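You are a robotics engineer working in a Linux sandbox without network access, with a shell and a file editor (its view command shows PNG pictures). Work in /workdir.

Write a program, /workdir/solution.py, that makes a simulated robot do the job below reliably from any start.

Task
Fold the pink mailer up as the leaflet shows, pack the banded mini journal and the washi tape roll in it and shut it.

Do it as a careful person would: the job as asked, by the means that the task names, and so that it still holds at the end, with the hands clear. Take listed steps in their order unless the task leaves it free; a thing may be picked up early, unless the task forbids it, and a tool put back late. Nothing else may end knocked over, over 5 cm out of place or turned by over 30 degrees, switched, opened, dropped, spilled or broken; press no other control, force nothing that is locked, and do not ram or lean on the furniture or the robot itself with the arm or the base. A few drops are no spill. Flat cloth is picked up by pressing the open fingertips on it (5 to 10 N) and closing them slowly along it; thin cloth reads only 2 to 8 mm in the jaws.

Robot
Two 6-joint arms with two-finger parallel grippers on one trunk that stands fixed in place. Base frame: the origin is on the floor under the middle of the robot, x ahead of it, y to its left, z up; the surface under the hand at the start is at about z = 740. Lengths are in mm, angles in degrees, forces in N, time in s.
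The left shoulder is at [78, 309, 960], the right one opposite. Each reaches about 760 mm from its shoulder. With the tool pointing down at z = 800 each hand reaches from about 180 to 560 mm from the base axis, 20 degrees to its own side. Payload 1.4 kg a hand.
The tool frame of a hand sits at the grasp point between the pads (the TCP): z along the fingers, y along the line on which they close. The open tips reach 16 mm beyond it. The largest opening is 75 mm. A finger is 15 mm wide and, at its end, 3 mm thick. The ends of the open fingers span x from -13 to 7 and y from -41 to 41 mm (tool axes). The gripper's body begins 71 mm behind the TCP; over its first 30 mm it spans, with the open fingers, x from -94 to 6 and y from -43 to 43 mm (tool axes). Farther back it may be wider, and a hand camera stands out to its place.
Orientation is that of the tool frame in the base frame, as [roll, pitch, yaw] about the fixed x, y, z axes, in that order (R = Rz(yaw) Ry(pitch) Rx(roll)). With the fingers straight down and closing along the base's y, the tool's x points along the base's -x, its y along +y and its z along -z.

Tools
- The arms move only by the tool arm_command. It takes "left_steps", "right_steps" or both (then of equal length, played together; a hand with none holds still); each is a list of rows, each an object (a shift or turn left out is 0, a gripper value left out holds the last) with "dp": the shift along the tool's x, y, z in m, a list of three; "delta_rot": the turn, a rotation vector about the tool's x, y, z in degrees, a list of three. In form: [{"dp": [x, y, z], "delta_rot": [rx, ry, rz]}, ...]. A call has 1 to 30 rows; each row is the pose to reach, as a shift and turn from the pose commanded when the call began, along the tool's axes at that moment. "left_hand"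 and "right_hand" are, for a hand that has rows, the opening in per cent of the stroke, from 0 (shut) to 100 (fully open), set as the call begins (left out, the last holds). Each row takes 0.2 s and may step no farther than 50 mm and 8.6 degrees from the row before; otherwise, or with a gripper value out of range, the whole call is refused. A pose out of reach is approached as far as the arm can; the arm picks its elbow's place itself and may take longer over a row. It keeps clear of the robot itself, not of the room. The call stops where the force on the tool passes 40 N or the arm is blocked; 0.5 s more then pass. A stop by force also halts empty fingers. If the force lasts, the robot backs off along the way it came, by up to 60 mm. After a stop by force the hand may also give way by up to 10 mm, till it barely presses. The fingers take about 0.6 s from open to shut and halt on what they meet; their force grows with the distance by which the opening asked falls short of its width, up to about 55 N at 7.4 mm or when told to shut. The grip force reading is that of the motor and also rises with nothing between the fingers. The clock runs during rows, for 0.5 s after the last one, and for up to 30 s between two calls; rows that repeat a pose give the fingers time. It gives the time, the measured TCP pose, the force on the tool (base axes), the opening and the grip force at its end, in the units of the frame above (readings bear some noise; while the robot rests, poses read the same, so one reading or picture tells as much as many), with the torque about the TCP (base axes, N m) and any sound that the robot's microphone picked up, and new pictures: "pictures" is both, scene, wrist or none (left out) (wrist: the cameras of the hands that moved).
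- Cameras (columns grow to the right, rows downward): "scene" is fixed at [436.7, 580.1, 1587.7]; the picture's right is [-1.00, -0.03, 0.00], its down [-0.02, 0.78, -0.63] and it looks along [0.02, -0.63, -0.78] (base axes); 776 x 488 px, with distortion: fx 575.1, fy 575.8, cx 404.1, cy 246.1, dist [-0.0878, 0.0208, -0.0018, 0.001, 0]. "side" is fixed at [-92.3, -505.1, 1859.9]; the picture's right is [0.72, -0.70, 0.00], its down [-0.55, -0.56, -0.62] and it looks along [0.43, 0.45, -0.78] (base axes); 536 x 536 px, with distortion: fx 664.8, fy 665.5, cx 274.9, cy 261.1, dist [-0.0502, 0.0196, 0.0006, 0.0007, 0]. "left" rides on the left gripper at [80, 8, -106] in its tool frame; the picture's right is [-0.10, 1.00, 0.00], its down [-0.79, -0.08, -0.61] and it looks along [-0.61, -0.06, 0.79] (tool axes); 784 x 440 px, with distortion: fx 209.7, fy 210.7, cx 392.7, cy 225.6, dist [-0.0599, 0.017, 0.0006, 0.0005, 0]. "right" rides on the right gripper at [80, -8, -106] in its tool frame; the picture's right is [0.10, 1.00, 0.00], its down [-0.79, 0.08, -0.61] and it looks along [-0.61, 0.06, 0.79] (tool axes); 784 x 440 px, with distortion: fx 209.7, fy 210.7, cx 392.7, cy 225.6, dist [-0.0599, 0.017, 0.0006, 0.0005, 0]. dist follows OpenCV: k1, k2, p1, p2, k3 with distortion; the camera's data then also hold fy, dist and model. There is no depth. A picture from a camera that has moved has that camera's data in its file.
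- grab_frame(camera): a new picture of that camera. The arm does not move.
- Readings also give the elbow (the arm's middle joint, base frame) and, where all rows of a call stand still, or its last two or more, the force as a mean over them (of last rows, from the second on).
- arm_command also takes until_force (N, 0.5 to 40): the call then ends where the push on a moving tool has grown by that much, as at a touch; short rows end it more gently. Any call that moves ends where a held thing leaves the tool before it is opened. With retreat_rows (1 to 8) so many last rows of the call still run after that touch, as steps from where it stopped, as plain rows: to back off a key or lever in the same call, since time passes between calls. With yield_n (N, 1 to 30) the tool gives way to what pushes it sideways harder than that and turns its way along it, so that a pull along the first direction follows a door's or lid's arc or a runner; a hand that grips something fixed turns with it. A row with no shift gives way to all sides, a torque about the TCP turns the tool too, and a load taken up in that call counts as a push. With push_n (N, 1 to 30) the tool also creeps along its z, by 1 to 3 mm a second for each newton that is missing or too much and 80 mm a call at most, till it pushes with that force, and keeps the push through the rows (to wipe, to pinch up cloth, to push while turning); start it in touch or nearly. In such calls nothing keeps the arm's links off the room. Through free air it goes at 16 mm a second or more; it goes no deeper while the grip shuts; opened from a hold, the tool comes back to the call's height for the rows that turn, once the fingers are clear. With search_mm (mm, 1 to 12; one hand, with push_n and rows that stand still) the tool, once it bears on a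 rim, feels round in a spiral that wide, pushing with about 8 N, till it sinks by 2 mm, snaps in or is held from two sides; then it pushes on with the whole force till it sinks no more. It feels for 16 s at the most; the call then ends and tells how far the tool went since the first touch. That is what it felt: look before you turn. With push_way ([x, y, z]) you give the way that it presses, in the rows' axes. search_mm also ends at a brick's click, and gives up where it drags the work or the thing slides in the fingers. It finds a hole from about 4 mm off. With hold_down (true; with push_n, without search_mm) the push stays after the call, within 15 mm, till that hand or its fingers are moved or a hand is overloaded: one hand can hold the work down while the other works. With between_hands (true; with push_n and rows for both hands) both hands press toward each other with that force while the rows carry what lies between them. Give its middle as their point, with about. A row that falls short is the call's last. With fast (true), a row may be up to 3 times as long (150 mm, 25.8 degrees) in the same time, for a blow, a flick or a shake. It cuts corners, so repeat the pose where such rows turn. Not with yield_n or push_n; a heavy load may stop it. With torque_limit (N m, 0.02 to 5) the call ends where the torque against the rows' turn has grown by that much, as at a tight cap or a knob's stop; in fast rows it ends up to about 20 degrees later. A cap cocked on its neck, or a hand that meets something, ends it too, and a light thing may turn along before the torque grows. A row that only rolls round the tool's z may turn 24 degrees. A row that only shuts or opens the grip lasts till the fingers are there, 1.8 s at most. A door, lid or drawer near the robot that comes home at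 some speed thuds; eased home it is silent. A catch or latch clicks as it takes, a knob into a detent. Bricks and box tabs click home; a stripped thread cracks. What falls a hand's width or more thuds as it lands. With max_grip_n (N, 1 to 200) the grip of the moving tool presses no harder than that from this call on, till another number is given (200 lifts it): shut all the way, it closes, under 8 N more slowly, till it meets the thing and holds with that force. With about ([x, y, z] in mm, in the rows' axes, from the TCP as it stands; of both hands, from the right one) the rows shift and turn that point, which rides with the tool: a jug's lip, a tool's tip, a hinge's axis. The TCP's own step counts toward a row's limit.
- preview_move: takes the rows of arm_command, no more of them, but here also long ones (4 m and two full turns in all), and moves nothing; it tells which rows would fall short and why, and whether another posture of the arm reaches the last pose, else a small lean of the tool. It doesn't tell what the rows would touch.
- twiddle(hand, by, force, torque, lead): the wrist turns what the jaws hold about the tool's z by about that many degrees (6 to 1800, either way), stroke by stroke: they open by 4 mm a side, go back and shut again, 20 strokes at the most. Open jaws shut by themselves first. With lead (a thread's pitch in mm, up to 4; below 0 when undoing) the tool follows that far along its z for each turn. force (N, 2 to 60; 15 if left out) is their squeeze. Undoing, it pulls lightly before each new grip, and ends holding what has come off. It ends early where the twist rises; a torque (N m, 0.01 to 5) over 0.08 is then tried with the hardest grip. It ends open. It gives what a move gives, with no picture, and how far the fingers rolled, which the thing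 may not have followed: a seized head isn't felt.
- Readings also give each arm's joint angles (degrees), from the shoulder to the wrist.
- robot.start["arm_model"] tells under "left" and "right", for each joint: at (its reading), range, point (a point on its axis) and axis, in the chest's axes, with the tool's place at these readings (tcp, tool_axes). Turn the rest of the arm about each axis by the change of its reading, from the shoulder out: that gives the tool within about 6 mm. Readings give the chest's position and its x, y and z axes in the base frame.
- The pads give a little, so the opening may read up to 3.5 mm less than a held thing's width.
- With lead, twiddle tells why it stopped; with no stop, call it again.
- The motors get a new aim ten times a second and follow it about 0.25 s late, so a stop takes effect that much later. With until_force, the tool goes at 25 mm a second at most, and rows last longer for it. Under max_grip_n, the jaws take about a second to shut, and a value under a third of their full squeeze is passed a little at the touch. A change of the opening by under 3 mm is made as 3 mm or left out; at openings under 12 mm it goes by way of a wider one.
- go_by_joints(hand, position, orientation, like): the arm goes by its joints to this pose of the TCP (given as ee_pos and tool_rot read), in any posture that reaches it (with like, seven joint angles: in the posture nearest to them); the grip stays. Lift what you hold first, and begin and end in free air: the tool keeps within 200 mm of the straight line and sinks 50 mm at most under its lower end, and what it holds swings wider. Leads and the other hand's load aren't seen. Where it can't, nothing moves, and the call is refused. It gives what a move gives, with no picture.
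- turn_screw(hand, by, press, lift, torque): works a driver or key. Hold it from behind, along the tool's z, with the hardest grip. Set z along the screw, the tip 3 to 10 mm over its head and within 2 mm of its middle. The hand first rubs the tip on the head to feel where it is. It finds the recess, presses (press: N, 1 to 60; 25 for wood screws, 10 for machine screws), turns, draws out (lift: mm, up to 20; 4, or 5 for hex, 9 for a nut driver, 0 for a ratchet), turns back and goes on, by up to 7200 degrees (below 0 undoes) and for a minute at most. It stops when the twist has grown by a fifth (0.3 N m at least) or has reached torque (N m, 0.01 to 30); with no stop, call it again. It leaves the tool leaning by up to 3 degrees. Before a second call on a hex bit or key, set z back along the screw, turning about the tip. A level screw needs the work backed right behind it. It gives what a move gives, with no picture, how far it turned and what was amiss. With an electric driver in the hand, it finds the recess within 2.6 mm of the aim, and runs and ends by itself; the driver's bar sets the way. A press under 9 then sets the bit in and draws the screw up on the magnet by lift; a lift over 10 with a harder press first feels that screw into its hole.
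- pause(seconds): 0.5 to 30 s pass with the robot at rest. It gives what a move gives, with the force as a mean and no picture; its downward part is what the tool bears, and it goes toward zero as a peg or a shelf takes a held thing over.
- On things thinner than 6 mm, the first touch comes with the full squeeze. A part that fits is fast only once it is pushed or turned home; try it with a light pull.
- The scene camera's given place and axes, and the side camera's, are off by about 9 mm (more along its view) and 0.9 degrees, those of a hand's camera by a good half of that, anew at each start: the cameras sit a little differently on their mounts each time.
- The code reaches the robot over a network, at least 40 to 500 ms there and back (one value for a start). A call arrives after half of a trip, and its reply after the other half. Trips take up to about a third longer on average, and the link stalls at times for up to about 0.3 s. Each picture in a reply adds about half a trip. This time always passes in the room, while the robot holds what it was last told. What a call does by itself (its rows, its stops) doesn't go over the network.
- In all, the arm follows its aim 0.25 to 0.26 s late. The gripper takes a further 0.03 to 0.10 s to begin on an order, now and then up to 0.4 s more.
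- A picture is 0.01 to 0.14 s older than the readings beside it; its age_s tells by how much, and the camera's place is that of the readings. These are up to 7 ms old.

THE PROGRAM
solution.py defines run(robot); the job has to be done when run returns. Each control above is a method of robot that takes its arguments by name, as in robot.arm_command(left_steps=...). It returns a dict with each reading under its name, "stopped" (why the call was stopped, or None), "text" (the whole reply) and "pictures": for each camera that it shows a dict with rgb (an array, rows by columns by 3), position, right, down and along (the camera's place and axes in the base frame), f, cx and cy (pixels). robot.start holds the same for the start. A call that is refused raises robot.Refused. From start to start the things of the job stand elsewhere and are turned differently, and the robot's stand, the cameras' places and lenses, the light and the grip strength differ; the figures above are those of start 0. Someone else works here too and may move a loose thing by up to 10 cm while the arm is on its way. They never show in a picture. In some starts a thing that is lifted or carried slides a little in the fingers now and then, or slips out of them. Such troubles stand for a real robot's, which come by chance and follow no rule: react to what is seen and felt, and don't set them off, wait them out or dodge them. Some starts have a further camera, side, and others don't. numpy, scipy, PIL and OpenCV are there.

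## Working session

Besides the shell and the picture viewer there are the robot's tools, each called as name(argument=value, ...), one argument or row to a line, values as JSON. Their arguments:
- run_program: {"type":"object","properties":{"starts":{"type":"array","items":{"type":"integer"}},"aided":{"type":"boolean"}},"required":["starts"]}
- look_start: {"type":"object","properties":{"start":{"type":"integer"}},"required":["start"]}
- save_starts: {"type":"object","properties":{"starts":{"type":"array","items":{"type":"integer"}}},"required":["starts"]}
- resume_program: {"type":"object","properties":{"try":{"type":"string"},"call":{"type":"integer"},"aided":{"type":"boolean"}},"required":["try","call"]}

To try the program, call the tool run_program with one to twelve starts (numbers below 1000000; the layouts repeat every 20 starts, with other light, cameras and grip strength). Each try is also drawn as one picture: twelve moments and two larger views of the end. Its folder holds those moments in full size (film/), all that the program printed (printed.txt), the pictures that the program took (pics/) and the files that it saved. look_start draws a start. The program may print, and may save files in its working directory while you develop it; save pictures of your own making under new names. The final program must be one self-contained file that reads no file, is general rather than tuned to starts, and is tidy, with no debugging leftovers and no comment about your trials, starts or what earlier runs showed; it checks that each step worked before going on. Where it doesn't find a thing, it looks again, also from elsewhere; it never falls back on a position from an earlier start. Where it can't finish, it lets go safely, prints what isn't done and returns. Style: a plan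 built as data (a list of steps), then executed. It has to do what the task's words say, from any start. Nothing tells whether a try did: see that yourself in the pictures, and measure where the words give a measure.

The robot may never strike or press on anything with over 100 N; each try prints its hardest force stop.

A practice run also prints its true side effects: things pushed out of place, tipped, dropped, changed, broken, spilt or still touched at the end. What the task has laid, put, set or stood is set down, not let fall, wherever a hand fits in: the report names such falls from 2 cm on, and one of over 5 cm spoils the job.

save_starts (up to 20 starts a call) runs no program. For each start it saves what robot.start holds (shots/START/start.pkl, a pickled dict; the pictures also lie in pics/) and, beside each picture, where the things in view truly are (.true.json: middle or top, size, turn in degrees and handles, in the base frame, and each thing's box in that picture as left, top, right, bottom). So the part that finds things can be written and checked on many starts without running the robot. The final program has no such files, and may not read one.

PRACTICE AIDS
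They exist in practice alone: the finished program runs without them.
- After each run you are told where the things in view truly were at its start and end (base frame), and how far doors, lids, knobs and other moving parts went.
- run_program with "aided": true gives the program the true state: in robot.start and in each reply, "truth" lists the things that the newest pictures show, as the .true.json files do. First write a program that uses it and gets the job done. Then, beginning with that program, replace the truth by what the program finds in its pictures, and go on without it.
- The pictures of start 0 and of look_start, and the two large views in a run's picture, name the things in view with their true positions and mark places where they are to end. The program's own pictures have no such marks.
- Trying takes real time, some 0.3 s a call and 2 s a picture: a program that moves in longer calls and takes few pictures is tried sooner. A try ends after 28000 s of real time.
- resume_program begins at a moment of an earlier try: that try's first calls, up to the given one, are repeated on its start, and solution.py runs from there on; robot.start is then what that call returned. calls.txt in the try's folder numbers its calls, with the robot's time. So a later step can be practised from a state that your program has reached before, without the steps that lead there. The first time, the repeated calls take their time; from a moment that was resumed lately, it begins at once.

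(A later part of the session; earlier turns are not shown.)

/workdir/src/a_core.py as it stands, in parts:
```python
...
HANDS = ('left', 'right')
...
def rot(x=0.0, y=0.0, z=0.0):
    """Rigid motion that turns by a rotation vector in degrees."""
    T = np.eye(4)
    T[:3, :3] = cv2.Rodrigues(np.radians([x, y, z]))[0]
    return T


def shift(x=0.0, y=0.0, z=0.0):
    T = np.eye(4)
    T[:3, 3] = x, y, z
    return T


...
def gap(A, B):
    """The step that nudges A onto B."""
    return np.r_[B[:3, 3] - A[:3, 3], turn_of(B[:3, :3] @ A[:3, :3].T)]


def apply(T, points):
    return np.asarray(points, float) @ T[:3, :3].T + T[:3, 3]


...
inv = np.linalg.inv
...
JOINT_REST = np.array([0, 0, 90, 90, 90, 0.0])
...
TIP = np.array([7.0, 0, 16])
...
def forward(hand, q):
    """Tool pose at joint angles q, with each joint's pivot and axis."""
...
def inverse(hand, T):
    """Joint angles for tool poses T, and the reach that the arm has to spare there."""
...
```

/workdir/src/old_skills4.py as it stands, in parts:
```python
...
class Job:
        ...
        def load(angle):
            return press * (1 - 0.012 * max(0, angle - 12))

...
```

```bash
cd /workdir; cat src/b_model.py src/c_vision.py
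```

```text
# ---------------------------------------------------------------- the mailer
# Its frame: origin in the middle of the floor, x to the right, y toward the lid.
# A panel's frame: x along its crease, y away from it, z out of its inner face.

CARD = 2.1


def crease(x, y, heading):
    return shift(x, y) @ rot(z=heading - 90)


def mirrored(half):
    return half + [(-x, y) for x, y in half[::-1]]


def panel_table():
    """name: (parent, crease in the parent's frame, outline)"""
    ear = [(3.5, 0), (3.5, 45), (6.5, 48), (39.5, 48), (54.5, 22), (56, 0)]
    wing = [(3.5, 0), (6.5, 13), (16.5, 28), (32.5, 41), (45.5, 49.5), (75.5, 49.5), (92.5, 0)]
    table = {
        'floor': (None, shift(z=CARD / 2), mirrored([(88.3, -51.5), (88.3, 51.5)])),
        'front': ('floor', crease(0, -51.5, -90), mirrored([(85, 0), (85, 57.5), (10, 57.5), (7, 50.5), (2, 47.7)])),
        'back': ('floor', crease(0, 51.5, 90), mirrored([(85, 0), (85, 58)])),
        'lid': ('back', crease(0, 58, 90), mirrored([(77, 0), (77, 100)])),
        'flap': ('lid', crease(0, 100, 90), mirrored([(73, 0), (73, 31.5), (70.3, 41.5), (63, 48.8), (53, 51.5)]))}
    for side, s in SIDE.items():
        out = 90 - 90 * s
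        table.update({
            side + ' front ear': ('front', crease(-85 * s, 0, 180 - out), [(s * x, y) for x, y in ear]),
            side + ' back ear': ('back', crease(85 * s, 0, out), [(-s * x, y) for x, y in ear]),
            side + ' wing': ('lid', crease(77 * s, 0, out), [(-s * x, y) for x, y in wing]),
            side + ' outer': ('floor', crease(88.3 * s, 0, out), mirrored([(53, 0), (53, 57.9)])),
            side + ' top': (side + ' outer', crease(0, 57.9, 90), mirrored([(49, 0), (49, 6.9)])),
            side + ' inner': (side + ' top', crease(0, 6.9, 90), mirrored([(49, 0), (45.5, 56.9), (8.5, 56.9), (8.5, 59.9)]))})
    return table


PANELS = panel_table()
CREASES = [name for name in PANELS if name != 'floor']


def dots_on(outline, step=7):
    outline = np.array(outline, np.float32)
    grid = np.mgrid[-90:91:step, -52:101:step].reshape(2, -1).T
    inside = [p for p in grid if cv2.pointPolygonTest(outline, (float(p[0]), float(p[1])), False) > 0]
    rim = [p for a, b in zip(outline, np.roll(outline, 1, 0)) for p in np.linspace(a, b, 2 + int(np.linalg.norm(b - a) / step))]
    dots = np.array(inside + rim)
    return np.c_[dots, np.zeros(len(dots))]


CORNERS = {name: np.c_[outline, np.zeros(len(outline))] for name, (_, _, outline) in PANELS.items()}
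DOTS = {name: dots_on(outline) for name, (_, _, outline) in PANELS.items()}


class Mailer:
    """Where the mailer lies and how far each crease is folded."""

    def __init__(self, frame, angles=None):
        self.frame = frame
        self.angles = dict(angles or dict.fromkeys(CREASES, 0.0))

    def folded(self, changes):
        return Mailer(self.frame, {**self.angles, **changes})

    def placed(self, x, y, yaw, pitch=0, roll=0, lift=0):
        """The same mailer at a stance: its lowest corner is lift above the table."""
        box = Mailer(rot(z=yaw) @ rot(y=roll) @ rot(x=pitch), self.angles)
        box.frame = shift(x, y, TABLE + CARD / 2 + lift - box.corners()[:, 2].min()) @ box.frame
        return box

    def stance(self):
        pitch, roll, yaw = Rotation.from_matrix(self.frame[:3, :3]).as_euler('xyz', degrees=True)
        return np.array([*self.frame[:2, 3], yaw, pitch, roll, self.corners()[:, 2].min() - TABLE - CARD / 2])

    def toward(self, other, share):
        angles = {name: angle + share * (other.angles[name] - angle) for name, angle in self.angles.items()}
        return Mailer(self.frame, angles).placed(*self.stance() + share * (other.stance() - self.stance()))

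    def hinge(self, name):
        """The frame that a panel would have with its own crease flat."""
        parent, place, _ = PANELS[name]
        return (self.frame if parent is None else self.panel(parent)) @ place

    def panel(self, name):
        return self.hinge(name) @ rot(x=self.angles.get(name, 0))

    def panels(self):
        frames = {None: self.frame}
        for name, (parent, place, _) in PANELS.items():
            frames[name] = frames[parent] @ place @ rot(x=self.angles.get(name, 0))
        return frames

    def dots(self, table=DOTS):
        frames = self.panels()
        return np.vstack([apply(frames[name], table[name]) for name in PANELS])

    def corners(self):
        return self.dots(CORNERS)


def upright(angle, lean, camera):
    """Tool turn in a crease's frame: the fingers lie in the plane at angle about the crease, the wrist
    leans toward the camera's side by lean, and that side is +x or -x."""
    T = np.eye(4)
    T[:3, 2] = -camera * sin(lean), -cos(lean), 0
    T[:3, 0] = camera * cos(lean), -sin(lean), 0
    T[:3, 1] = np.cross(T[:3, 2], T[:3, 0])
    return rot(x=angle) @ T


def tip_at(point, turn, across=0.0):
    """Tool pose with a fingertip, across off the tool's middle, at point."""
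    return shift(*point) @ turn @ shift(*-(TIP + [0, across, 0]))


def polar(along, radius, angle):
    return np.array([along, radius * cos(angle), radius * sin(angle)])


# ---------------------------------------------------------------- seeing the mailer

NAMES = list(PANELS)
FACE = 1.5
GRID = np.array([100, 60])


def panel_masks():
    masks = np.zeros((len(NAMES), 170, 201), np.uint8)
    for mask, name in zip(masks, NAMES):
        cv2.fillPoly(mask, [np.round((CORNERS[name][:, :2] + GRID) * 16).astype(np.int32)], 1, shift=4)
    return masks > 0


def rim_samples(step=5.0):
    """Points along each panel's outline: panel, place, outward direction, and the crease that lies there or -1."""
    flat, rows = Mailer(np.eye(4)).panels(), []
    for k, name in enumerate(NAMES):
        outline = CORNERS[name][:, :2]
        sense = np.sign(cv2.contourArea(outline.astype(np.float32), True))
        kin = [(other, other) for other in CREASES if PANELS[other][0] == name] + [(PANELS[name][0], name)] * (k > 0)
        for a, b in zip(outline, np.roll(outline, -1, 0)):
            length = np.linalg.norm(b - a)
            out = sense * np.array([b[1] - a[1], a[0] - b[0], 0]) / length
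            for share in (np.arange(int(length / step) - 1) + 1) / max(1, int(length / step)):
                point, fold = np.r_[a + (b - a) * share, 0], -1
                for other, owner in kin:
                    beyond = apply(inv(flat[other]) @ flat[name], point + 0.5 * out)[:2]
                    if cv2.pointPolygonTest(CORNERS[other][:, :2].astype(np.float32), tuple(map(float, beyond)), False) > 0:
                        fold = NAMES.index(owner)
                rows.append((k, point, out, fold))
    return [np.array(column) for column in zip(*rows)]


def lineage():
    """[panel, crease] is True where the panel turns with that crease."""
    table = np.eye(len(NAMES), dtype=bool)
    for k, name in enumerate(NAMES[1:], 1):
        table[k] |= table[NAMES.index(PANELS[name][0])]
    return table[:, 1:]


MASKS, CARRIED = panel_masks(), lineage()
RIM_PANEL, RIM_POINT, RIM_OUT, RIM_FOLD = rim_samples()


def unit(v):
    return v / np.linalg.norm(v, axis=-1, keepdims=True)


def given_pose(picture):
    T = shift(*picture['position'])
    T[:3, :3] = Rotation.from_matrix(np.array([picture[axis] for axis in ('right', 'down', 'along')]).T).as_matrix()
    return T


class View:
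    """A picture, where it was taken from and how surely (a covariance), and the balls of the robot that hide things."""

    def __init__(self, picture, pose, doubt, balls):
        self.picture, self.pose, self.doubt, self.balls = picture, pose, doubt, balls
        logs = cv2.GaussianBlur(np.log(picture['rgb'].astype(np.float32) + 8), (0, 0), 0.7)
        self.tones = np.dstack([logs @ np.float32([0.6, -1, 0.4]), logs.mean(2)])
        self.size = np.array(logs.shape[1::-1])

    def project(self, points):
        local = (points - self.pose[:3, 3]) @ self.pose[:3, :3]
        x, y = np.moveaxis(local[..., :2] / np.maximum(local[..., 2:], 1), -1, 0)
        (k1, k2, p1, p2, k3), r, p = self.picture['dist'], np.minimum(x * x + y * y, 7), self.picture
        grow = 1 + r * (k1 + r * (k2 + r * k3))
        return np.stack([p['f'] * (x * grow + 2 * p1 * x * y + p2 * (r + 2 * x * x)) + p['cx'],
                         p['fy'] * (y * grow + p1 * (r + 2 * y * y) + 2 * p2 * x * y) + p['cy']], -1)

    def sample(self, pixels):
        flat = pixels.reshape(len(pixels), -1, 2).astype(np.float32)
        return cv2.remap(self.tones, flat, None, cv2.INTER_LINEAR, borderMode=cv2.BORDER_REPLICATE).reshape(pixels.shape)

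    def shows(self, points):
        """Which points lie in the picture and are not behind the robot."""
        pixels, rays, middles = self.project(points), points - self.pose[:3, 3], self.balls[:, :3] - self.pose[:3, 3]
        along = unit(rays) @ middles.T
        near = np.sum(middles ** 2, 1) - along ** 2 < self.balls[:, 3] ** 2
        blocked = near & (along > 0) & (along < np.linalg.norm(rays, axis=1)[:, None] + 15)
        return (pixels > 5).all(1) & (pixels < self.size - 6).all(1) & (rays @ self.pose[:3, 2] > 25) & ~blocked.any(1)

    def cast(self, frames, points):
        """How far before each point [panel, point] the line of sight meets a panel; -inf where it doesn't."""
        origin = np.einsum('kji,kj->ki', frames[:, :3, :3], self.pose[:3, 3] - frames[:, :3, 3])[:, None]
        rays = points - self.pose[:3, 3]
        local = rays @ frames[:, :3, :3]
        share = (FACE * np.sign(origin[..., 2]) - origin[..., 2]) / (local[..., 2] + 1e-9)
        cell = np.clip(origin[..., :2] + local[..., :2] * share[..., None] + GRID + 0.5, 0, [200, 169]).astype(int)
        met = MASKS[np.arange(len(frames))[:, None], cell[..., 1], cell[..., 0]] & (share > 0)
        return np.where(met, (1 - share) * np.linalg.norm(rays, axis=1), -np.inf)

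    def edges(self, box):
        """The edges that the mailer should show: rim samples, their places, pixels and normals, and which are its outline."""
        frames = frames_of(box)
        R, origin = frames[RIM_PANEL, :3, :3], frames[RIM_PANEL, :3, 3]
        side = np.sign(np.sum((self.pose[:3, 3] - origin) * R[..., 2], 1))
        bend = np.array([0] + [box.angles[name] for name in CREASES] + [0])[RIM_FOLD] * side
        local = RIM_POINT - RIM_OUT * FACE * np.tan(np.radians(np.clip(bend, 0, 130) / 2))[:, None]
        points = origin + np.einsum('nij,nj->ni', R, local) + R[..., 2] * (FACE * side)[:, None]
        sight = points - self.pose[:3, 3]
        facing = -side * np.sum(unit(sight) * R[..., 2], 1)
        index = np.flatnonzero((facing > 0.15) & ((RIM_FOLD < 0) | (np.abs(bend) > 25)))
        index = index[self.shows(points[index])]
        points, sight, R = points[index], sight[index], R[index]
        out = np.einsum('nij,nj->ni', R, RIM_OUT[index])
        along = np.cross(out, R[..., 2])
        across = unit(np.cross(along, sight))
        across *= np.sign(np.sum(across * out, 1))[:, None] * np.linalg.norm(sight, axis=1)[:, None] / self.picture['f']
        inside, outside = (self.cast(frames, points + across * k) for k in (-2, 3))
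        own = RIM_PANEL[index], np.arange(len(index))
        hidden = inside.max(0) > inside[own] + 0.5
        outside[own] = -np.inf
        behind = outside.argmax(0)
        backed = np.isfinite(outside.max(0))
        level = np.abs(np.sum(frames[behind, :3, 2] * R[..., 2], 1)) > 0.93
        covered = (outside.max(0) > 4) & (RIM_FOLD[index] < 0)
        keep = ~hidden & ~covered & ~(backed & level & (outside.max(0) > -12))
        pixels = self.project(points)
        normals = unit(self.project(points + along) - pixels) @ [[0, 1], [-1, 0]]
        normals *= np.sign(np.sum(normals * (self.project(points + across) - pixels), 1))[:, None]
        return index[keep], points[keep], pixels[keep], normals[keep], ~backed[keep]

    def match(self, pixels, normals, outline, reach):
        """Search across each edge for the picture's own: how far out it lies, and how clear it is."""
        if not len(pixels):
            return np.zeros(0), np.zeros(0)
        steps = np.arange(-reach - 2.5, reach + 2.6, 0.5)
        line = pixels[:, None] + steps[:, None] * normals[:, None]
        aside = (normals @ [[0, 1.5], [-1.5, 0]])[:, None]
        tones = sum(self.sample(line + k * aside) for k in (-1, 0, 1)) / 3
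        fall, offsets = tones[:, 2:-8] - tones[:, 8:-2], steps[5:-5]
        pink = np.clip((tones[:, :-10, 0] - self.plain) / 0.12, 0, 1)
        clear = np.where(outline[:, None], fall[..., 0] / 0.2, np.abs(fall[..., 1]) / 0.3 + fall[..., 0] / 0.3) * pink
        rows, best = np.arange(len(pixels)), np.argmax(np.tanh(clear) * (1 - 0.5 * (offsets / reach) ** 2), 1)
        for _ in range(3):
            best = np.clip(best + np.argmax([clear[rows, np.clip(best + k, 0, len(offsets) - 1)] for k in (-1, 0, 1)], 0) - 1, 1, len(offsets) - 2)
        a, b, c = (clear[rows, best + k] for k in (-1, 0, 1))
        peak = offsets[best] + np.clip(0.25 * (a - c) / np.minimum(a - 2 * b + c, -1e-6), -0.5, 0.5)
        return peak, np.clip((b - 0.25) / 0.4, 0, 1)

    @property
    def plain(self):
        """The pinkness of what is not pink."""
        return np.median(self.tones[::8, ::8, 0][self.tones[::8, ::8, 1] > 4.3]) + 0.06


def frames_of(box):
    frames = box.panels()
    return np.array([frames[name] for name in NAMES])


def fit(box, views, doubt, reaches=(16, 8, 4, 3)):
    """Move the mailer, its creases and the cameras onto the edges in the pictures.
    doubt is how far the mailer's six freedoms and its creases may be off. Gives the mailer and the covariance."""
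    count = len(doubt)
    prior = inv(block_diag(np.diag(np.square(doubt)), *[view.doubt for view in views]))
    x, given, starts = np.zeros(len(prior)), box, [view.pose for view in views]
    for reach in reaches:
        seen = []
        for view in views:
            index, points, pixels, normals, outline = view.edges(box)
            offsets, clear = view.match(pixels, normals, outline, reach)
            frames = frames_of(box)[RIM_PANEL[index]]
            local = np.einsum('nji,nj->ni', frames[:, :3, :3], points - frames[:, :3, 3])
            seen.append((RIM_PANEL[index], local, pixels + offsets[:, None] * normals, normals, clear * np.where(outline, 1, 0.35)))
        for scale in np.array([0.6, 0.35, 0.2]) * reach + 0.3:
            frames, A, b = frames_of(box), prior.copy(), -prior @ x
            for k, (view, (panel, local, found, normals, weight)) in enumerate(zip(views, seen)):
                points = np.einsum('nij,nj->ni', frames[panel, :3, :3], local) + frames[panel, :3, 3]
                pixels = view.project(points)
                miss = np.sum((found - pixels) * normals, 1)
                pull = np.sum((view.project(points + 0.1 * np.eye(3)[:, None]) - pixels) * normals, 2).T * 10
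                J = np.zeros((len(miss), len(x)))
                J[:, :6] = np.c_[pull, np.radians(np.cross(points - box.frame[:3, 3], pull))]
                levers = np.cross(points[:, None] - frames[1:, :3, 3], pull[:, None])
                J[:, 6:count] = np.radians(np.sum(levers * frames[1:, :3, 0], 2)) * CARRIED[panel]
                J[:, count + 6 * k:][:, :6] = -np.c_[pull, np.radians(np.cross(points - view.pose[:3, 3], pull))]
                weight = weight / (1 + (miss / scale) ** 2) ** 2 / max(2.0, reach / 2) ** 2
                A += J.T @ (J * weight[:, None])
                b += J.T @ (weight * miss)
            x = x + np.linalg.solve(A, b)
            box = Mailer(nudged(given.frame, x[:6]), {name: given.angles[name] + d for name, d in zip(CREASES, x[6:])})
            for view, start, step in zip(views, starts, x[count:].reshape(-1, 6)):
                view.pose = nudged(start, step)
    return box, inv(A)
```

```bash
cd /workdir; cat src/d_skills.py src/dev.py; cat e24.py; cat c1.py; cat vlib.py
```

```text
# ---------------------------------------------------------------- handling the card

TRAIL = 100
OTHER = {'left': 'right', 'right': 'left'}


def leaning(hand, heading, lean, spin=0):
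    """Tool turn in the mailer's frame: the wrist leans to the front (heading 0) or to the hand's own side (90);
    the camera is on that side, turned further by spin."""
    return rot(z=heading * SIDE[hand]) @ rot(x=lean) @ rot(z=90 + spin * SIDE[hand]) @ DOWN


def back_off(T, distance):
    return T @ shift(z=-distance)


def down(force):
    return np.array([0, 0, -force])


def flap_grip(side, lean, ahead=25, depth=20):
    """A grip on a side's inner wall, ahead of its middle, with the camera to the front."""
    return side + ' inner', tip_at((SIDE[side] * ahead, 56.9 - depth, 0), upright(0, lean, SIDE[side]))


def ear_grip(side, wall, lean, height=32, depth=20):
    """A grip on an ear, from its free end, with the camera toward the wall's foot."""
    top = SIDE[side] * (1 if wall == 'front' else -1)
    return '%s %s ear' % (side, wall), tip_at((top * height, 48 - depth, 0), upright(0, -lean, -top))


def wing_grip(side, lean=70):
    """A grip on a wing, from above, with the camera over the lid."""
    top = -SIDE[side]
    return side + ' wing', tip_at((top * 56, 22, 0), upright(0, lean, top))


class Job:
    def __init__(self, robot):
        self.rig = Rig(robot)
        self.box = None
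        self.grips = {}

    def reach(self, hand, pose, width=None):
        self.rig.travel({hand: pose}, self.box.dots(), width)

    def go(self, hand, *waypoints, **options):
        return self.rig.move({hand: list(waypoints)}, **options)

    def view_pose(self, hand):
        s = SIDE[hand]
        return on_table(*place_of(self.box.frame)) @ tip_at((190 * s, -20, 150), rot(y=10 * s) @ rot(z=90) @ DOWN)

    def park(self, *hands):
        for hand in hands:
            self.reach(hand, self.view_pose(hand))

    def regrip(self):
        """Note anew how the hands hold the mailer, as it is now known to stand."""
        self.grips = {hand: (name, inv(self.box.panel(name)) @ self.rig[hand].aim) for hand, (name, _) in self.grips.items()}

    def bring(self, *goals, press=0, speed=110, spin=30):
        """Take the mailer through these states with the hands that hold it."""
        paths = {hand: [] for hand in self.grips}
        for goal in goals:
            ends = [gap(self.box.panel(name) @ grip, goal.panel(name) @ grip) for name, grip in self.grips.values()]
            count = 1 + int(max(max(np.linalg.norm(step[:3]) / 40, np.linalg.norm(step[3:]) / 11) for step in ends))
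            for share in np.linspace(0, 1, count + 1)[1:]:
                state = self.box.toward(goal, share)
                for hand, (name, grip) in self.grips.items():
                    paths[hand].append(pushing(state.panel(name) @ grip, down(press)))
            self.box = goal
        return self.rig.move(paths, speed=speed, spin=spin)

    def bite(self, hand, name, grip, width, skew=0, run_up=45):
        """Come in along a panel, or askew to it, and close the jaws on it."""
        bitten = self.box.folded({name: self.box.angles[name] + skew})
        T = bitten.panel(name) @ grip
        opened = shift(*self.box.panel(name)[:3, 2] * -37 * sin(skew)) @ T
        self.reach(hand, back_off(opened, run_up), width)
        self.rig.settle(hand)
        self.go(hand, opened, speed=50)
        self.peek('in', hand)  #dev
        self.go(hand, opened, T, width=0, max_grip_n=200, dwell=3, speed=40)
        self.box, self.grips[hand] = bitten, (name, grip)
        self.peek('bitten', hand)  #dev

    def let_go(self, hand, width=30, distance=45):
        T = self.rig[hand].aim
        self.go(hand, T, T, back_off(T, distance), width=width, speed=70)
        self.grips.pop(hand, None)

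    def hold(self, hand, x, y, heading=45, lean=35, spin=0, force=20, brace=(0, 0)):
        """Pin the floor down with the shut fingers; the wrist leans to the front (heading 0) or to its side (90)."""
        def pose(height):
            return self.box.frame @ tip_at((x, y, CARD + height), leaning(hand, heading, lean, spin))

        self.reach(hand, pose(45), 0)
        self.go(hand, pose(10), speed=70)
        self.rig.settle(hand, 2)
        self.go(hand, pose(-2), self.bearing_down(hand, pose(0), force, brace), speed=14)
        self.peek('hold', hand)  #dev

    def bearing_down(self, hand, T, force, brace=(0, 0)):
        """A waypoint that presses down; far out, where the arm is soft, it leans outward a little."""
        outward = T[:3, 3] - [60, -300 * SIDE[hand], T[2, 3]]
        for slant in np.arange(0, 0.21, 0.04):
            push = self.box.frame[:3, :3] @ (*brace, -force) + outward / np.linalg.norm(outward) * slant * force
            trail = np.linalg.norm(gap(T, self.rig[hand].order(*pushing(T, push)))[:3])
            if trail < TRAIL:
                break
        return pushing(T, push * min(1, TRAIL / trail))

    def unhold(self, hand):
        T = self.rig[hand].aim
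        self.go(hand, shift(z=3) @ T, shift(z=60) @ T, speed=70)

    def flap_angle(self, side):
        return self.box.angles[side + ' top'] + self.box.angles[side + ' inner']

    def scoop(self, hand, lean=18, width=44, ahead=25):
        """Take hold of a flat side flap: one pad bears against its edge, lifts it and slides in under it."""
        s, radius, start = SIDE[hand], 60.4, self.flap_angle(hand)
        C = Mailer(self.box.frame).hinge(hand + ' inner') @ shift(y=-3.5)

        def finger(point, force=(0, 0, 0), slope=83, width=width):
            pad = TIP - [0, s * width / 2, 0]
            turn = rot(z=-s * np.interp(slope, [55, 75], [0, 12])) @ upright(slope, lean, s)
            return pushing(C @ tip_at(point, turn, pad[1]), C[:3, :3] @ force, pad)

        def bearing(angle, slope, sunk, thrust, width=width):
            spring = 1.2 + 130 * np.radians(min(angle, 11 + 0.45 * angle)) / radius
            force = polar(0, spring if thrust else 1, angle + 90) - polar(0, thrust, angle)
            return finger(polar(s * ahead, radius, angle) - polar(0, sunk, slope), force, slope, width)

        edge = polar(s * ahead, radius, 0) - (0, 0, 2)
        self.reach(hand, finger(edge + (0, 6, 37))[0], width)
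        self.go(hand, finger(edge + (0, 6, 10)), speed=50)
        self.rig.settle(hand, 1)
        self.go(hand, finger(edge + (0, 6, -1)), finger(edge + (0, 6, 0), down(4)),
                finger(edge, (0, -4.4, -4)), finger(edge, (0, -11, -4)), speed=14)
        free = self.rig[hand].lag.copy()
        self.go(hand, bearing(9, 83, 2, 8), bearing(18, 80, 2, 8), bearing(26, 72, 2, 8), speed=40)
        for row in ((30, 56, 4, 7), (36, 48, 12, 5), (44, 48, 20, 2), (50, 52, 22, 0)):
            self.peek('scoop', hand)  #dev
            self.rig.learn_lag(hand, 0.5)
            self.go(hand, bearing(*row), speed=50)
        self.peek('scooped', hand)  #dev
        self.rig.learn_lag(hand, 0.7)
        self.go(hand, bearing(50, 52, 22, 0, 22), width=22)
        self.box = self.box.folded({hand + ' top': 26, hand + ' inner': 26})
        name, grip = self.grips[hand] = flap_grip(hand, lean, ahead)
        self.go(hand, self.box.panel(name) @ grip, width=0, max_grip_n=200, dwell=3)
        self.peek('bitten', hand)  #dev
        self.rig[hand].lag = free
        assert self.rig[hand].width > 1

    def poke_ear(self, hand, wall, radius=33, height=12, goal=170, force=1.5):
        """Sweep an ear round its upright crease with the shut fingers."""
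        s, t, name = SIDE[hand], 1 if wall == 'back' else -1, '%s %s ear' % (hand, wall)
        turns = {'back': ((95, 40, 30), (42, 42, 42), (-97, -80, -85)), 'front': ((78, 80, 105), (44, 42, 35), (5 * s - 5, -35, -75))}[wall]
        C, arm = self.box.hinge(name), self.rig[hand]

        def finger(angle, radius=radius, force=0):
            point = apply(C, polar(-s * t * height, radius, angle) - polar(0, 5, angle + 90))
            point[2] = max(point[2], TABLE + 12)
            turn = rot(z=place_of(self.box.frame)[2]) @ leaning(hand, *[np.interp(angle, [20, 115, 165], pair) for pair in turns])
            return pushing(tip_at(point, turn) @ shift(x=4), C[:3, :3] @ polar(0, force, angle + 90))

        self.reach(hand, back_off(finger(-40, 50)[0], 40), 0)
        self.go(hand, finger(-40, 50), speed=60)
        self.rig.settle(hand, 2)
        free = arm.lag.copy()
        for angle in (0, 20, 40, 60, 85, 110, 135, 155, goal):
            self.go(hand, finger(angle, force=force), speed=60)
            p = apply(inv(C) @ arm.pose, TIP - [4, 0, 0]); angle in (20, 135, goal) and self.peek('a%.0f h%.0f r%.0f a%.0f' % (angle, abs(p[0]), np.hypot(*p[1:]), np.degrees(np.arctan2(p[2], p[1]))), hand)  #dev
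            self.rig.learn_lag(hand, 0.6)
        self.rig.wait(15)
        arm.lag = free
        self.go(hand, *[finger(a) for a in (140, 110, 85, 65)], finger(50, 45), back_off(finger(45, 55)[0], 40), speed=70)
        self.box = self.box.folded({name: 90})

    def raise_flap(self, hand):
        """Break the three creases of a side flap, leading it by its inner wall."""
        def flap(foot, bend):
            return self.box.folded({hand + ' outer': foot, hand + ' top': bend / 2, hand + ' inner': bend / 2})

        free = self.rig[hand].lag.copy()
        for foot, bend in ((2, 88), (62, 30)):
            self.bring(flap(foot, bend))
            self.rig.settle(hand, 3)
            self.peek('raised', hand)  #dev
        self.rig[hand].lag = free
        self.bring(flap(30, 38))
        self.let_go(hand)

    def roll_flap(self, hand, lean=30, ahead=12):
        """Push a raised side flap over the ears with one finger while the other backs it, then squeeze its tab home."""
        s, C, arm = SIDE[hand], self.box.hinge(hand + ' outer'), self.rig[hand]

        def jaws(out, up, slope, width, force=(0, 0)):
            pad = TIP + [0, s * width / 2, 0]
            T = C @ tip_at((s * ahead, out, up), upright(slope, lean, s), pad[1])
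            return pushing(T, C[:3, :3] @ (0, *force), pad)

        self.reach(hand, jaws(105, 60, 55, 48)[0], 48)
        self.rig.settle(hand, 2)
        free = arm.lag.copy()
        for points, width in (([(72, 55, 55, 48), (50, 66, 52, 48, (-1, 0)), (20, 74, 48, 48, (-2, 0))], 48),
                              ([(-8, 76, 45, 48, (-2, 0)), (-29, 70, 45, 48, (-2, -1))], 48),
                              ([(-39, 61, 60, 48, (-1, -3))], 48), ([(-43, 51, 70, 48, (0, -3))], 48), ([(-44, 41, 75, 48, (0, -3))], 48),
                              ([(-33, 30, 80, 36, (0, -3))], 36), ([(-21, 25, 86, 24, (0, -2))], 24), ([(-8, 25, 90, 9, (0, -2))] * 4, 0)):
            self.go(hand, *[jaws(*p) for p in points], speed=50, width=width, max_grip_n=25)
            self.peek('roll', hand)  #dev
            self.rig.learn_lag(hand, 0.5)
        self.box = self.box.folded({hand + part: 90 for part in (' outer', ' top', ' inner', ' front ear', ' back ear')})

    def stay(self, hand, back=89):
        """Hold the back wall upright, and the mailer down, by a wing."""
        name, grip = wing_grip(hand)
        upright_box = self.box.folded({'back': back})
        T = upright_box.panel(name) @ grip
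        opened = shift(*apply(self.box.panel(name) @ grip, TIP) - apply(T, TIP)) @ T
        self.reach(hand, back_off(opened, 55), 55)
        self.rig.settle(hand)
        self.go(hand, opened, speed=60)
        self.peek('in', hand)  #dev
        self.go(hand, opened, width=0, max_grip_n=200, dwell=4)
        self.peek('bitten', hand)  #dev
        self.go(hand, T, speed=40)
        self.rig.settle(hand)
        self.go(hand, pushing(T, down(8)), speed=30)
        self.box, self.grips[hand] = upright_box, (name, grip)
        self.peek('stay', hand)  #dev


# ---------------------------------------------------------------- development only
import pickle, os
np.set_printoptions(precision=1, suppress=True, linewidth=200)
OFF0={'left':np.array([-1.11,1.81,-2.35,3.59,-.2,-.48]),'right':np.array([-.45,.94,-.58,1.54,.99,-.12])}
def things(r):
    t=r.get('truth')
    if isinstance(t,dict): t=t.get('things',t)
    return {x['name']:x for x in t or []}
def tname(n):
    return 'pink mailer '+{'front':'front wall','back':'back wall','lid':'lid','flap':'tuck flap'}.get(n,n.replace('wing','lid wing').replace('outer','outer wall').replace('inner','inner wall').replace('top','wall top'))
def short(n): return ''.join(w[0] for w in n.split()) if ' ' in n else n
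def true_box(t,box):
    from scipy.optimize import least_squares
    known=[n for n in CREASES if tname(n) in t]; ang={n:t[tname(n)]['now'] if n in known else box.angles[n] for n in CREASES}
    free=[n for n in CREASES if n not in known]
    def make(x): return Mailer(nudged(box.frame,x[:6]),{**ang,**{n:ang[n]+v for n,v in zip(free,x[6:])}})
    def res(x):
        M=make(x); P=M.panels(); r=[0.02*x]
        if 'pink mailer' in t: r.append(apply(M.frame,[0,0,1.5])-t['pink mailer']['centre'])
        for n in known:
            c=t[tname(n)]; H=P[n]; p=np.array(c['pivot'])-H[:3,3]-1.5*M.frame[:3,2]; ax=np.array(c['axis'])
            r+=[(p@H[:3,1:3])*0.7,60*np.cross(ax,H[:3,0])]
        return np.concatenate(r)
    return make(least_squares(res,np.zeros(6+len(free)),diff_step=None,x_scale=1).x),known
class Spy:
    """counts calls, logs replies"""
    Refused=Exception
    def __init__(s,robot,n=0): s.r=robot; s.n=n; s.start=robot.start; s.log=[]; s.Refused=robot.Refused
    def __getattr__(s,k):
        def f(**a):
            r=getattr(s.r,k)(**a); s.n+=1; s.log.append((s.n,k,r))
            if r.get('stopped'): print(s.n,'STOP',r['stopped'][:70])
            for l in r['text'].split('\n'):
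                if 'out of reach' in l or 'sound' in l or 'heard' in l: print(s.n,'!!',l[:150])
            return r
        return f
class DevJob(Job):
    def __init__(s,robot,state=None):
        Job.__init__(s,Spy(robot))
        if state:
            d=pickle.load(open('/workdir/runs/%s/st_%d.pkl'%state,'rb')); s.rig.robot.n=state[1]
            for h in HANDS: s.rig[h].__dict__.update(d[h])
            s.box=Mailer(d['frame'],d['angles']); s.__dict__.update(d['more'])
        else:
            t=things(robot.start)['pink mailer']; s.box=Mailer(on_table(*t['centre'][:2],t['yaw']))
            for h in HANDS: s.rig[h].zero=OFF0[h]; s.rig[h].aim=s.rig[h].pose
    def mark(s,tag=''):
        n=s.rig.robot.n; d={h:s.rig[h].__dict__ for h in HANDS}
        d.update(frame=s.box.frame,angles=s.box.angles,more={k:v for k,v in s.__dict__.items() if k not in ('rig','box','seen','truth')})
        pickle.dump(d,open('st_%d.pkl'%n,'wb')); print('MARK',n,tag)
    def peek(s,tag='',hand=None,cam='scene',update=False):
        t={}
        for c in cam.split(): t.update(things(s.rig.robot.grab_frame(camera=c)))
        M,known=true_box(t,s.box); o=['%s%s%.0f'%(short(n),'=' if n in known else '~',M.angles[n]) for n in CREASES if abs(M.angles[n]-s.box.angles[n])>=2.5]
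        d=gap(np.eye(4),inv(s.box.frame)@M.frame); s.seen=M; s.truth=t
        if np.abs(d).max()>=1.5: o.append('moved %s'%d.round().astype(int))
        if update: s.box=M
        for h in (hand or '').split():
            a=s.rig[h]; R=s.box.frame[:3,:3].T
            o.append('| err %s F %s w %.1f'%(R@(apply(a.pose,TIP)-apply(a.aim,TIP)),R@a.force,a.width))
        print(s.rig.robot.n,tag,' '.join(o))
    def show(s): print('   ',s.box.stance().round().astype(int),' '.join('%s=%.0f'%(short(n),a) for n,a in s.box.angles.items() if abs(a)>2))
    def look(s,*a,cam='scene',**k): s.peek('look',cam=cam,update=True); s.regrip()
    def dump(s): pickle.dump(s.rig.robot.log,open('log.pkl','wb'))
def play(robot,steps,state=None,first=None,last=None):
    j=DevJob(robot,state); names=[n for n,_ in steps]
    i0=names.index(first) if first else 0; i1=names.index(last)+1 if last else len(steps)
    for n,f in steps[i0:i1]:
        f(j); j.look(); j.mark(n); j.show()
def run(robot):
    j=DevJob(robot); rng=np.random.default_rng(1); out=[]
    for h in HANDS: j.rig[h].zero=np.zeros(6); j.rig[h].aim=j.rig[h].pose
    eye={}
    for h in HANDS:
        p=robot.start['pictures'][h]; C=shift(*p['position']); C[:3,:3]=np.array([p['right'],p['down'],p['along']]).T; eye[h]=inv(j.rig[h].reading)@C
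    D=j.box.dots()[::7]; home={h:j.rig[h].aim for h in HANDS}
    home['right']=shift(330,-330,900)@DOWN; j.reach('right',home['right'])
    for h in HANDS:
        poses=[]
        while len(poses)<36:
            p=[rng.uniform(270,470),rng.uniform(-60,330) if h=='left' else rng.uniform(-120,240),rng.uniform(790,900)]
            T=tip_at(p,rot(z=-93)@leaning(h,rng.uniform(-10,130),rng.uniform(0,58),rng.uniform(-130,60)))
            if leeway(h,[T])<6: continue
            b=hand_shape(75); 
            if (apply(T,b[:,:3])[:,2]-b[:,3]).min()<785: continue
            c=apply(inv(T@eye[h]),D); u=c[:,:2]/np.maximum(c[:,2:],1); ok=(c[:,2]>30)&(abs(u[:,0])<1.8)&(abs(u[:,1])<1)&~((abs(u[:,0])<.55)&(u[:,1]>0))
            if ok.mean()>0.62: poses.append(T)
        qs=[inverse(h,T)[0] for T in poses]; order=[]; q=j.rig[h].q
        left=list(range(len(poses)))
        while left:
            k=min(left,key=lambda k:np.abs(qs[k]-q).max()); left.remove(k); order.append(k); q=qs[k]
        for n,k in enumerate(order):
            ways=[None] if n%6 else [None,1,-1]
            for w in ways:
                try:
                    if w: j.go(h,forward(h,qs[k]+w*np.array([3,-2,-2,5,5,6]))[0],poses[k],dwell=1)
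                    else: j.reach(h,poses[k],75 if n%3 else 20); j.go(h,poses[k],dwell=1)
                except Trouble as e: print(e); continue
                r=j.rig.robot.grab_frame(camera=h); a=j.rig[h]
                out.append(dict(hand=h,q=a.q,reading=a.reading,command=a.command,width=a.width,force=a.force,torque=a.torque,pic=r['pictures'][h],way=w,joints=j.rig.reply[h+'_joint angles']))
        j.reach(h,shift(z=0)@home[h] if h=='right' else shift(250,480,900)@DOWN)
    pickle.dump((things(robot.start)['pink mailer'],out),open('cal.pkl','wb')); print(len(out))
from vlib import *
for s in (0,13):
    t,D=pickle.load(open('runs/070_start%d/cal.pkl'%s,'rb')); box=Mailer(on_table(*t['centre'][:2],t['yaw'])@shift(z=0.45)); out=[]; ims=[]; t0=time.time(); res=[]
    for k,d in enumerate(D):
        C=given_pose(d['pic']); v=View(d['pic'],C,np.diag([10.]*3+[3.]*3)**2,own_balls(d['reading'],d['width'],12))
        _,cov=fit(box,[v],np.full(22,1e-3),(30,20,10,5,3,3))
        i,P,uv,n,o=v.edges(box); off,cl=v.match(uv,n,o,3); ok=cl>0.3
        mm=np.linalg.norm(P-v.pose[:3,3],axis=1)/v.picture['f']*((P-v.pose[:3,3])@v.pose[:3,2]/np.linalg.norm(P-v.pose[:3,3],axis=1))
        res+=list(zip(i[ok],(off*mm)[ok]))
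        e={a:b for a,b in d.items() if a!='pic'}; e.update(given=C,true=v.pose,cov=cov[-6:,-6:],n=len(i),good=int((ok&(abs(off)<1)).sum())); out.append(e)
        if k in (3,60) and s==0: ims.append(crop(*draw(v,box)))
    print(s,(time.time()-t0)/len(D),'good share',np.sort([e['good']/e['n'] for e in out])[[0,1,2,5,10,48]],'sd',np.median([np.sqrt(np.diag(e['cov'])) for e in out],0))
    pickle.dump((out,res),open('cal%d.pkl'%s,'wb'))
    if ims: sheet(ims,'v/a.png')
import pickle,json,glob,time,sys
for _f in ('a_core','b_model','c_vision'): exec(open('/workdir/src/%s.py'%_f).read())
np.set_printoptions(precision=2, suppress=True, linewidth=200)
def draw(view,box,scale=2,reach=4):
    im=cv2.resize(view.picture['rgb'][...,::-1].copy(),None,fx=scale,fy=scale,interpolation=cv2.INTER_CUBIC)
    i,P,uv,n,o=view.edges(box); off,cl=view.match(uv,n,o,reach)
    for p,a,b,c in zip(uv,o,off,cl):
        good=c>0.3 and abs(b)<1.5
        cv2.circle(im,tuple(np.round((p+.5)*scale-.5).astype(int).tolist()),2 if scale>1 else 1,((0,200,0) if a else (255,160,0)) if good else ((0,0,255) if a else (0,220,255)),-1)
    return im,uv
def crop(im,uv,scale=2,m=25):
    lo=np.maximum(uv.min(0)-m,0)*scale; hi=(uv.max(0)+m)*scale; return im[int(lo[1]):int(hi[1]),int(lo[0]):int(hi[0])]
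def sheet(ims,path,W=1560):
    rows=[[]]
    for im in ims:
        if sum(i.shape[1] for i in rows[-1])+im.shape[1]>W and rows[-1]: rows.append([])
        rows[-1].append(im)
    out=[]
    for r in rows:
        H=max(i.shape[0] for i in r); x=np.hstack([np.pad(i,((0,H-i.shape[0]),(0,4),(0,0))) for i in r])[:,:W]; out.append(np.pad(x,((0,4),(0,W-x.shape[1]),(0,0))))
    cv2.imwrite(path,np.vstack(out))
def own_balls(T,w,m=7):
    b=hand_shape(w); b=b[b[:,0]<10]; b[:,:3]=apply(T,b[:,:3]); b[:,3]+=m; return b
```

```bash
cd /workdir; cat e21.py e22.py; cat a2b.py | head -60; python3 - <<'E'
import pickle
c,r=pickle.load(open('cal0.pkl','rb'))
print(len(c)); 
for k,v in c[0].items(): print(k, v if not hasattr(v,'shape') else v.shape)
E
```

```text
def s_hold(j): j.let_go('left'); j.look(); j.hold('left',-30,-21,45,35,force=20,brace=(3,0))
def s_rfe(j): j.poke_ear('right','front')
def s_rbe(j): j.poke_ear('right','back')
def s_scoop(j): j.go('left',j.bearing_down('left',j.rig['left'].aim,17,(3,0))); j.scoop('right')
def s_raise(j): j.raise_flap('right')
def s_roll(j): j.roll_flap('right')
STEPS=[('hold',s_hold),('rbe',s_rbe),('rfe',s_rfe),('scoop',s_scoop),('raise',s_raise),('roll',s_roll)]
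def ang(j,tag):
    j.peek(tag,'right',cam='scene'); a=j.seen.angles; print('      ',' '.join('%s=%.1f'%(short(n),a[n]) for n in ('front','back','right outer','right top','right inner')))
def s_raise(j):
    h='right'; free=j.rig[h].lag.copy()
    j.bring(j.box.folded({h+' outer':60,h+' top':28,h+' inner':4})); j.rig.settle(h,3); ang(j,'raised')
    j.rig[h].lag=free; j.bring(j.box.folded({h+' outer':28,h+' top':32,h+' inner':6})); j.let_go(h)
def s_roll(j): j.roll_flap('right'); ang(j,'end')
def s_sq(j):
    h='right'; s=1; C=j.box.hinge('right outer'); lean=30
    def jaws(out, up, slope, width, force=(0, 0),ahead=12):
        pad = TIP + [0, s * width / 2, 0]
        T = C @ tip_at((s * ahead, out, up), upright(slope, lean, s), pad[1])
        return pushing(T, C[:3, :3] @ (0, *force), pad)
    j.go(h,jaws(-8,25,90,9,(0,-2)),width=0,max_grip_n=200,dwell=5); ang(j,'55N')
STEPS=[('raise',s_raise),('roll',s_roll),('sq',s_sq)]
exec(open('lib0.py').read())
from scipy.optimize import least_squares
D=pickle.load(open('D2.pkl','rb'))
def grav(h,q):
    T,J,ps=fk(h,q,True); ax=J[3:].T
    # point masses: upper arm, forearm, wrist, hand
    ms=[(1.24,(ps[1]+ps[2])/2,1),(0.85,(ps[2]+ps[3])/2,2),(0.46,ps[4],3),(0.35,ps[5],4),(0.6,(T@[-44,0,-90,1])[:3],5)]
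    return np.array([sum(np.cross((p-ps[i])/1000,[0,0,-9.81*m])@ax[i] for m,p,l in ms if l>=i) for i in range(6)])
np.set_printoptions(precision=2)
for mode in ('off','off+comp','off+comp+back','off+trk'):
  for h in ('left','right'):
    d=[x for x in D if x[0]==h][:13 if h=='right' else 16]; G=[grav(h,x[1]) for x in d]; X0=np.mean([x[4] for x in d],0)
    dq=[x[1]-ik(h,x[6],x[1])[0] for x in d]
    def res(v,pr=True):
        out=[]; Mx=pose([v[18],v[19],0],np.eye(3))@pose([390,70,740],rv([0,0,v[20]]))@pose([-390,-70,-740],np.eye(3))
        for x,g,e in zip(d,G,dq):
            q=x[1]+v[:6]
            if 'comp' in mode: q=q+v[6:12]*g
            if 'back' in mode: q=q+v[21:27]*np.tanh(g/0.05)
            if 'trk' in mode: q=q+v[21:27]*e+v[6:12]*g
            T=fk(h,q)@np.linalg.inv(fk(h,x[1]))@x[2]; T=T@pose(v[12:15],rv(v[15:18]))
            O=Mx@x[3]@np.linalg.inv(x[4])
            out+=[(O-T)[:3,3],3*logr(O[:3,:3]@T[:3,:3].T)]
        o=np.concatenate(out)
        return np.r_[o,v[:6]/3,v[6:12]/2,v[12:15]/5,v[15:18]/1,v[18:21]/0.3,v[21:]/2] if pr else o.reshape(-1,6)
    s=least_squares(res,np.zeros(27)); r=res(s.x,False)
    print(mode,h,'rms',r.std(0)/[1,1,1,3,3,3],'\n  off',s.x[:6],'comp',s.x[6:12],'he',s.x[12:18],'M',s.x[18:21],'b',s.x[21:])
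print(np.array(G).round(2)[:4]); print(np.array(dq).round(2))
96
hand left
q (6,)
reading (4, 4)
command (4, 4)
width 19.7
force (3,)
torque (3,)
way None
joints [-3.1, 32.7, 0.0, 94.7, 53.7, 86.4, -3.4]
given (4, 4)
true (4, 4)
cov (6, 6)
n 168
good 165
```

```bash
cd /workdir; cat > c2.py <<'E'
from vlib import *
def grav(h,q):
    T,ps,ax=forward(h,q)
    ms=[(1.24,(ps[1]+ps[2])/2,1),(0.85,(ps[2]+ps[3])/2,2),(0.46,ps[4],3),(0.35,ps[5],4),(0.6,apply(T,[-44,0,-90]),5)]
    return np.array([sum(np.cross((p-ps[i])/1000,[0,0,-9.81*m])@ax[i] for m,p,l in ms if l>=i) for i in range(6)])
if __name__=='__main__':
 for s in (0,13):
  D,_=pickle.load(open('cal%d.pkl'%s,'rb'))
  for h in HANDS:
    d=[x for x in D if x['hand']==h and x['good']/x['n']>0.85]
    G=[grav(h,x['q']) for x in d]; eye=inv(d[0]['reading'])@d[0]['given']
    dq=[inverse(h,x['command'])[0]-x['q'] for x in d]
    for mode in ('off','off comp','off comp back','off comp back trk','off comp back scale'):
      def res(v,pr=True):
        out=[]; raw=[]
        for x,g,e in zip(d,G,dq):
            q=x['q']+v[:6]
            if 'comp' in mode: q=q+v[6:12]*g
            if 'back' in mode: q=q+v[18:24]*np.tanh(g/0.05)
            if 'trk' in mode: q=q+v[24:30]*np.sign(e-np.median(dq,0))
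            if 'scale' in mode: q=q+v[24:30]*(x['q']-JOINT_REST)/90
            T=forward(h,q)[0]; C=T@eye@shift(*v[12:15])@rot(*v[15:18])
            r=gap(C,x['true']); out.append(np.linalg.cholesky(inv(x['cov']+np.diag([.5]*3+[.1]*3)**2)).T@r)
            Tt=x['true']@inv(eye@shift(*v[12:15])@rot(*v[15:18])); raw.append(np.r_[apply(Tt,TIP)-apply(T,TIP),r[3:]])
        return np.r_[np.concatenate(out),v[:6]/3,v[6:12]/2,v[12:15]/5,v[15:18]/1,v[18:]/2] if pr else np.array(raw)
      f=least_squares(res,np.zeros(30),loss='soft_l1'); r=res(f.x,False)
      print(s,h,mode,len(d),'cost %.0f'%f.cost,'rms',np.sqrt((r**2).mean(0)))
      if mode in ('off','off comp back','off comp back trk','off comp back scale'): print('      off',f.x[:6],'comp',f.x[6:12],'he',f.x[12:18],'b',f.x[18:24],'x',f.x[24:])
E
python3 c2.py
```

```text
0 left off 48 cost 408 rms [3.42 3.79 1.52 0.37 0.33 0.2 ]
      off [-1.43  1.31 -2.94  4.9  -0.66 -0.67] comp [-0.  0. -0.  0. -0. -0.] he [-2.73 -1.54  5.48 -0.09  0.24  0.64] b [0. 0. 0. 0. 0. 0.] x [0. 0. 0. 0. 0. 0.]
0 left off comp 48 cost 312 rms [1.48 4.26 1.31 0.35 0.26 0.21]
0 left off comp back 48 cost 308 rms [1.49 4.32 1.35 0.33 0.26 0.22]
      off [-1.03  1.92 -2.73  3.88 -0.21 -0.44] comp [-0.   -0.1   0.18  0.34 -2.34 -0.  ] he [-1.39  1.13  2.3  -0.12  0.3   0.48] b [ 0.    0.77 -1.    0.18 -0.07  0.  ] x [0. 0. 0. 0. 0. 0.]
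0 left off comp back trk 48 cost 298 rms [1.44 4.38 1.25 0.33 0.25 0.21]
      off [-1.06  1.96 -2.78  3.85 -0.23 -0.46] comp [ 0.   -0.1   0.2   0.22 -2.27  0.  ] he [-1.42  1.26  1.88 -0.14  0.29  0.49] b [ 0.    0.78 -1.02  0.19 -0.02 -0.  ] x [-0.07 -0.05  0.   -0.02  0.05  0.01]
0 left off comp back scale 48 cost 248 rms [1.23 2.9  1.5  0.27 0.29 0.33]
      off [-0.6   1.36 -4.66  3.96 -0.27 -0.43] comp [ 0.    0.11  0.51 -0.98 -1.44 -0.  ] he [-1.18  0.17  1.36 -0.41  0.33  0.48] b [ 0.    0.57 -1.35  0.23  0.1  -0.  ] x [-1.49 -1.41  1.   -1.39  0.44 -0.27]
0 right off 42 cost 237 rms [1.31 2.54 1.2  0.32 0.37 0.26]
      off [-0.54  0.82 -0.54  1.67  0.72 -0.93] comp [-0.  0.  0.  0. -0. -0.] he [ 0.43  3.15 -2.77  0.37  0.19 -0.03] b [0. 0. 0. 0. 0. 0.] x [0. 0. 0. 0. 0. 0.]
0 right off comp 42 cost 202 rms [1.04 2.4  1.14 0.43 0.24 0.27]
0 right off comp back 42 cost 199 rms [1.08 2.32 1.25 0.43 0.23 0.27]
      off [-0.5   0.7   0.22  1.56  0.85 -0.89] comp [-0.   -0.02 -0.25  0.52 -1.04 -0.  ] he [ 0.32  2.56 -2.53  0.36  0.25  0.03] b [-0.    0.3   0.1   0.16  0.07  0.  ] x [0. 0. 0. 0. 0. 0.]
0 right off comp back trk 42 cost 184 rms [0.94 2.26 1.19 0.43 0.23 0.27]
      off [-0.5   0.68 -0.    1.6   0.87 -0.9 ] comp [ 0.   -0.01 -0.18  0.56 -0.74 -0.  ] he [ 0.29  2.68 -2.56  0.34  0.26  0.04] b [ 0.    0.3  -0.    0.15  0.01  0.  ] x [-0.1  -0.03 -0.03 -0.02  0.02  0.03]
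0 right off comp back scale 42 cost 178 rms [1.02 1.96 1.11 0.37 0.24 0.31]
      off [-0.01  1.43 -1.46  1.28  0.81 -0.88] comp [ 0.   -0.17  0.22 -0.75  4.2  -0.  ] he [ 0.51  2.39 -3.56  0.2   0.25  0.02] b [ 0.    0.6  -0.61  0.21  0.03  0.  ] x [-1.14  1.36 -0.12 -1.53  2.62 -0.11]
13 left off 48 cost 357 rms [2.81 3.02 2.3  0.35 0.28 0.17]
      off [ 0.04 -1.28  3.44 -5.67 -0.93  2.42] comp [-0.  0. -0. -0.  0. -0.] he [-4.37  5.98 -6.74  0.46  0.41  0.43] b [0. 0. 0. 0. 0. 0.] x [0. 0. 0. 0. 0. 0.]
13 left off comp 48 cost 262 rms [1.59 3.13 1.41 0.35 0.49 0.17]
13 left off comp back 48 cost 260 rms [1.56 3.17 1.38 0.34 0.48 0.17]
      off [ 0.04 -2.59  2.23 -4.6  -0.91  2.45] comp [-0.    0.25 -0.01  0.29  1.16  0.  ] he [-4.38  2.63 -3.5   0.36  0.2   0.25] b [ 0.   -0.97  0.87  0.05  0.16  0.  ] x [0. 0. 0. 0. 0. 0.]
13 left off comp back trk 48 cost 248 rms [1.53 3.06 1.32 0.37 0.48 0.17]
      off [ 0.03 -2.56  2.35 -4.65 -0.78  2.43] comp [ 0.    0.25 -0.04  0.35  0.17  0.  ] he [-4.34  2.76 -3.69  0.33  0.2   0.25] b [ 0.   -0.96  0.9   0.08  0.14 -0.  ] x [-0.03  0.01  0.02  0.07 -0.18 -0.03]
13 left off comp back scale 48 cost 201 rms [1.25 2.04 1.17 0.29 0.41 0.32]
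      off [-0.27 -1.93  3.92 -4.39 -0.69  2.4 ] comp [-0.    0.06 -0.31  1.67  0.99 -0.  ] he [-4.59  4.73 -3.35  0.64  0.15  0.23] b [ 0.   -0.77  1.25  0.02 -0.03  0.  ] x [ 1.54  0.99 -0.64  2.04  0.31  0.18]
13 right off 47 cost 158 rms [1.12 1.75 1.02 0.2  0.21 0.28]
      off [ 0.03  0.4   0.1  -0.1   1.23  2.44] comp [-0. -0.  0. -0. -0. -0.] he [-0.68  6.94  9.76 -0.36 -0.2   0.17] b [0. 0. 0. 0. 0. 0.] x [0. 0. 0. 0. 0. 0.]
13 right off comp 47 cost 136 rms [0.91 1.54 1.   0.21 0.14 0.27]
13 right off comp back 47 cost 131 rms [0.9  1.5  1.03 0.21 0.14 0.26]
      off [ 0.06 -0.19 -0.15 -0.16  1.33  2.46] comp [ 0.    0.05  0.08  0.29 -0.23  0.  ] he [-0.9   5.86 10.87 -0.39 -0.12  0.25] b [ 0.   -0.08 -0.06  0.14  0.12  0.  ] x [0. 0. 0. 0. 0. 0.]
13 right off comp back trk 47 cost 109 rms [0.84 1.25 0.98 0.2  0.15 0.26]
      off [ 0.07 -0.23 -0.13 -0.13  1.33  2.46] comp [-0.    0.05  0.07  0.27  0.18  0.  ] he [-1.    5.74 11.03 -0.41 -0.13  0.26] b [ 0.   -0.1  -0.06  0.16  0.03  0.  ] x [-0.1  -0.04  0.03  0.02 -0.07  0.01]
13 right off comp back scale 47 cost 126 rms [0.83 1.31 1.03 0.19 0.16 0.28]
      off [ 0.32  0.18 -0.38 -0.33  1.26  2.46] comp [ 0.   -0.01  0.15  0.07  1.16  0.  ] he [-0.89  6.33 10.31 -0.47 -0.15  0.23] b [ 0.    0.08 -0.17  0.15  0.16 -0.  ] x [-0.52  0.18 -0.26 -0.34  0.78 -0.07]
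```

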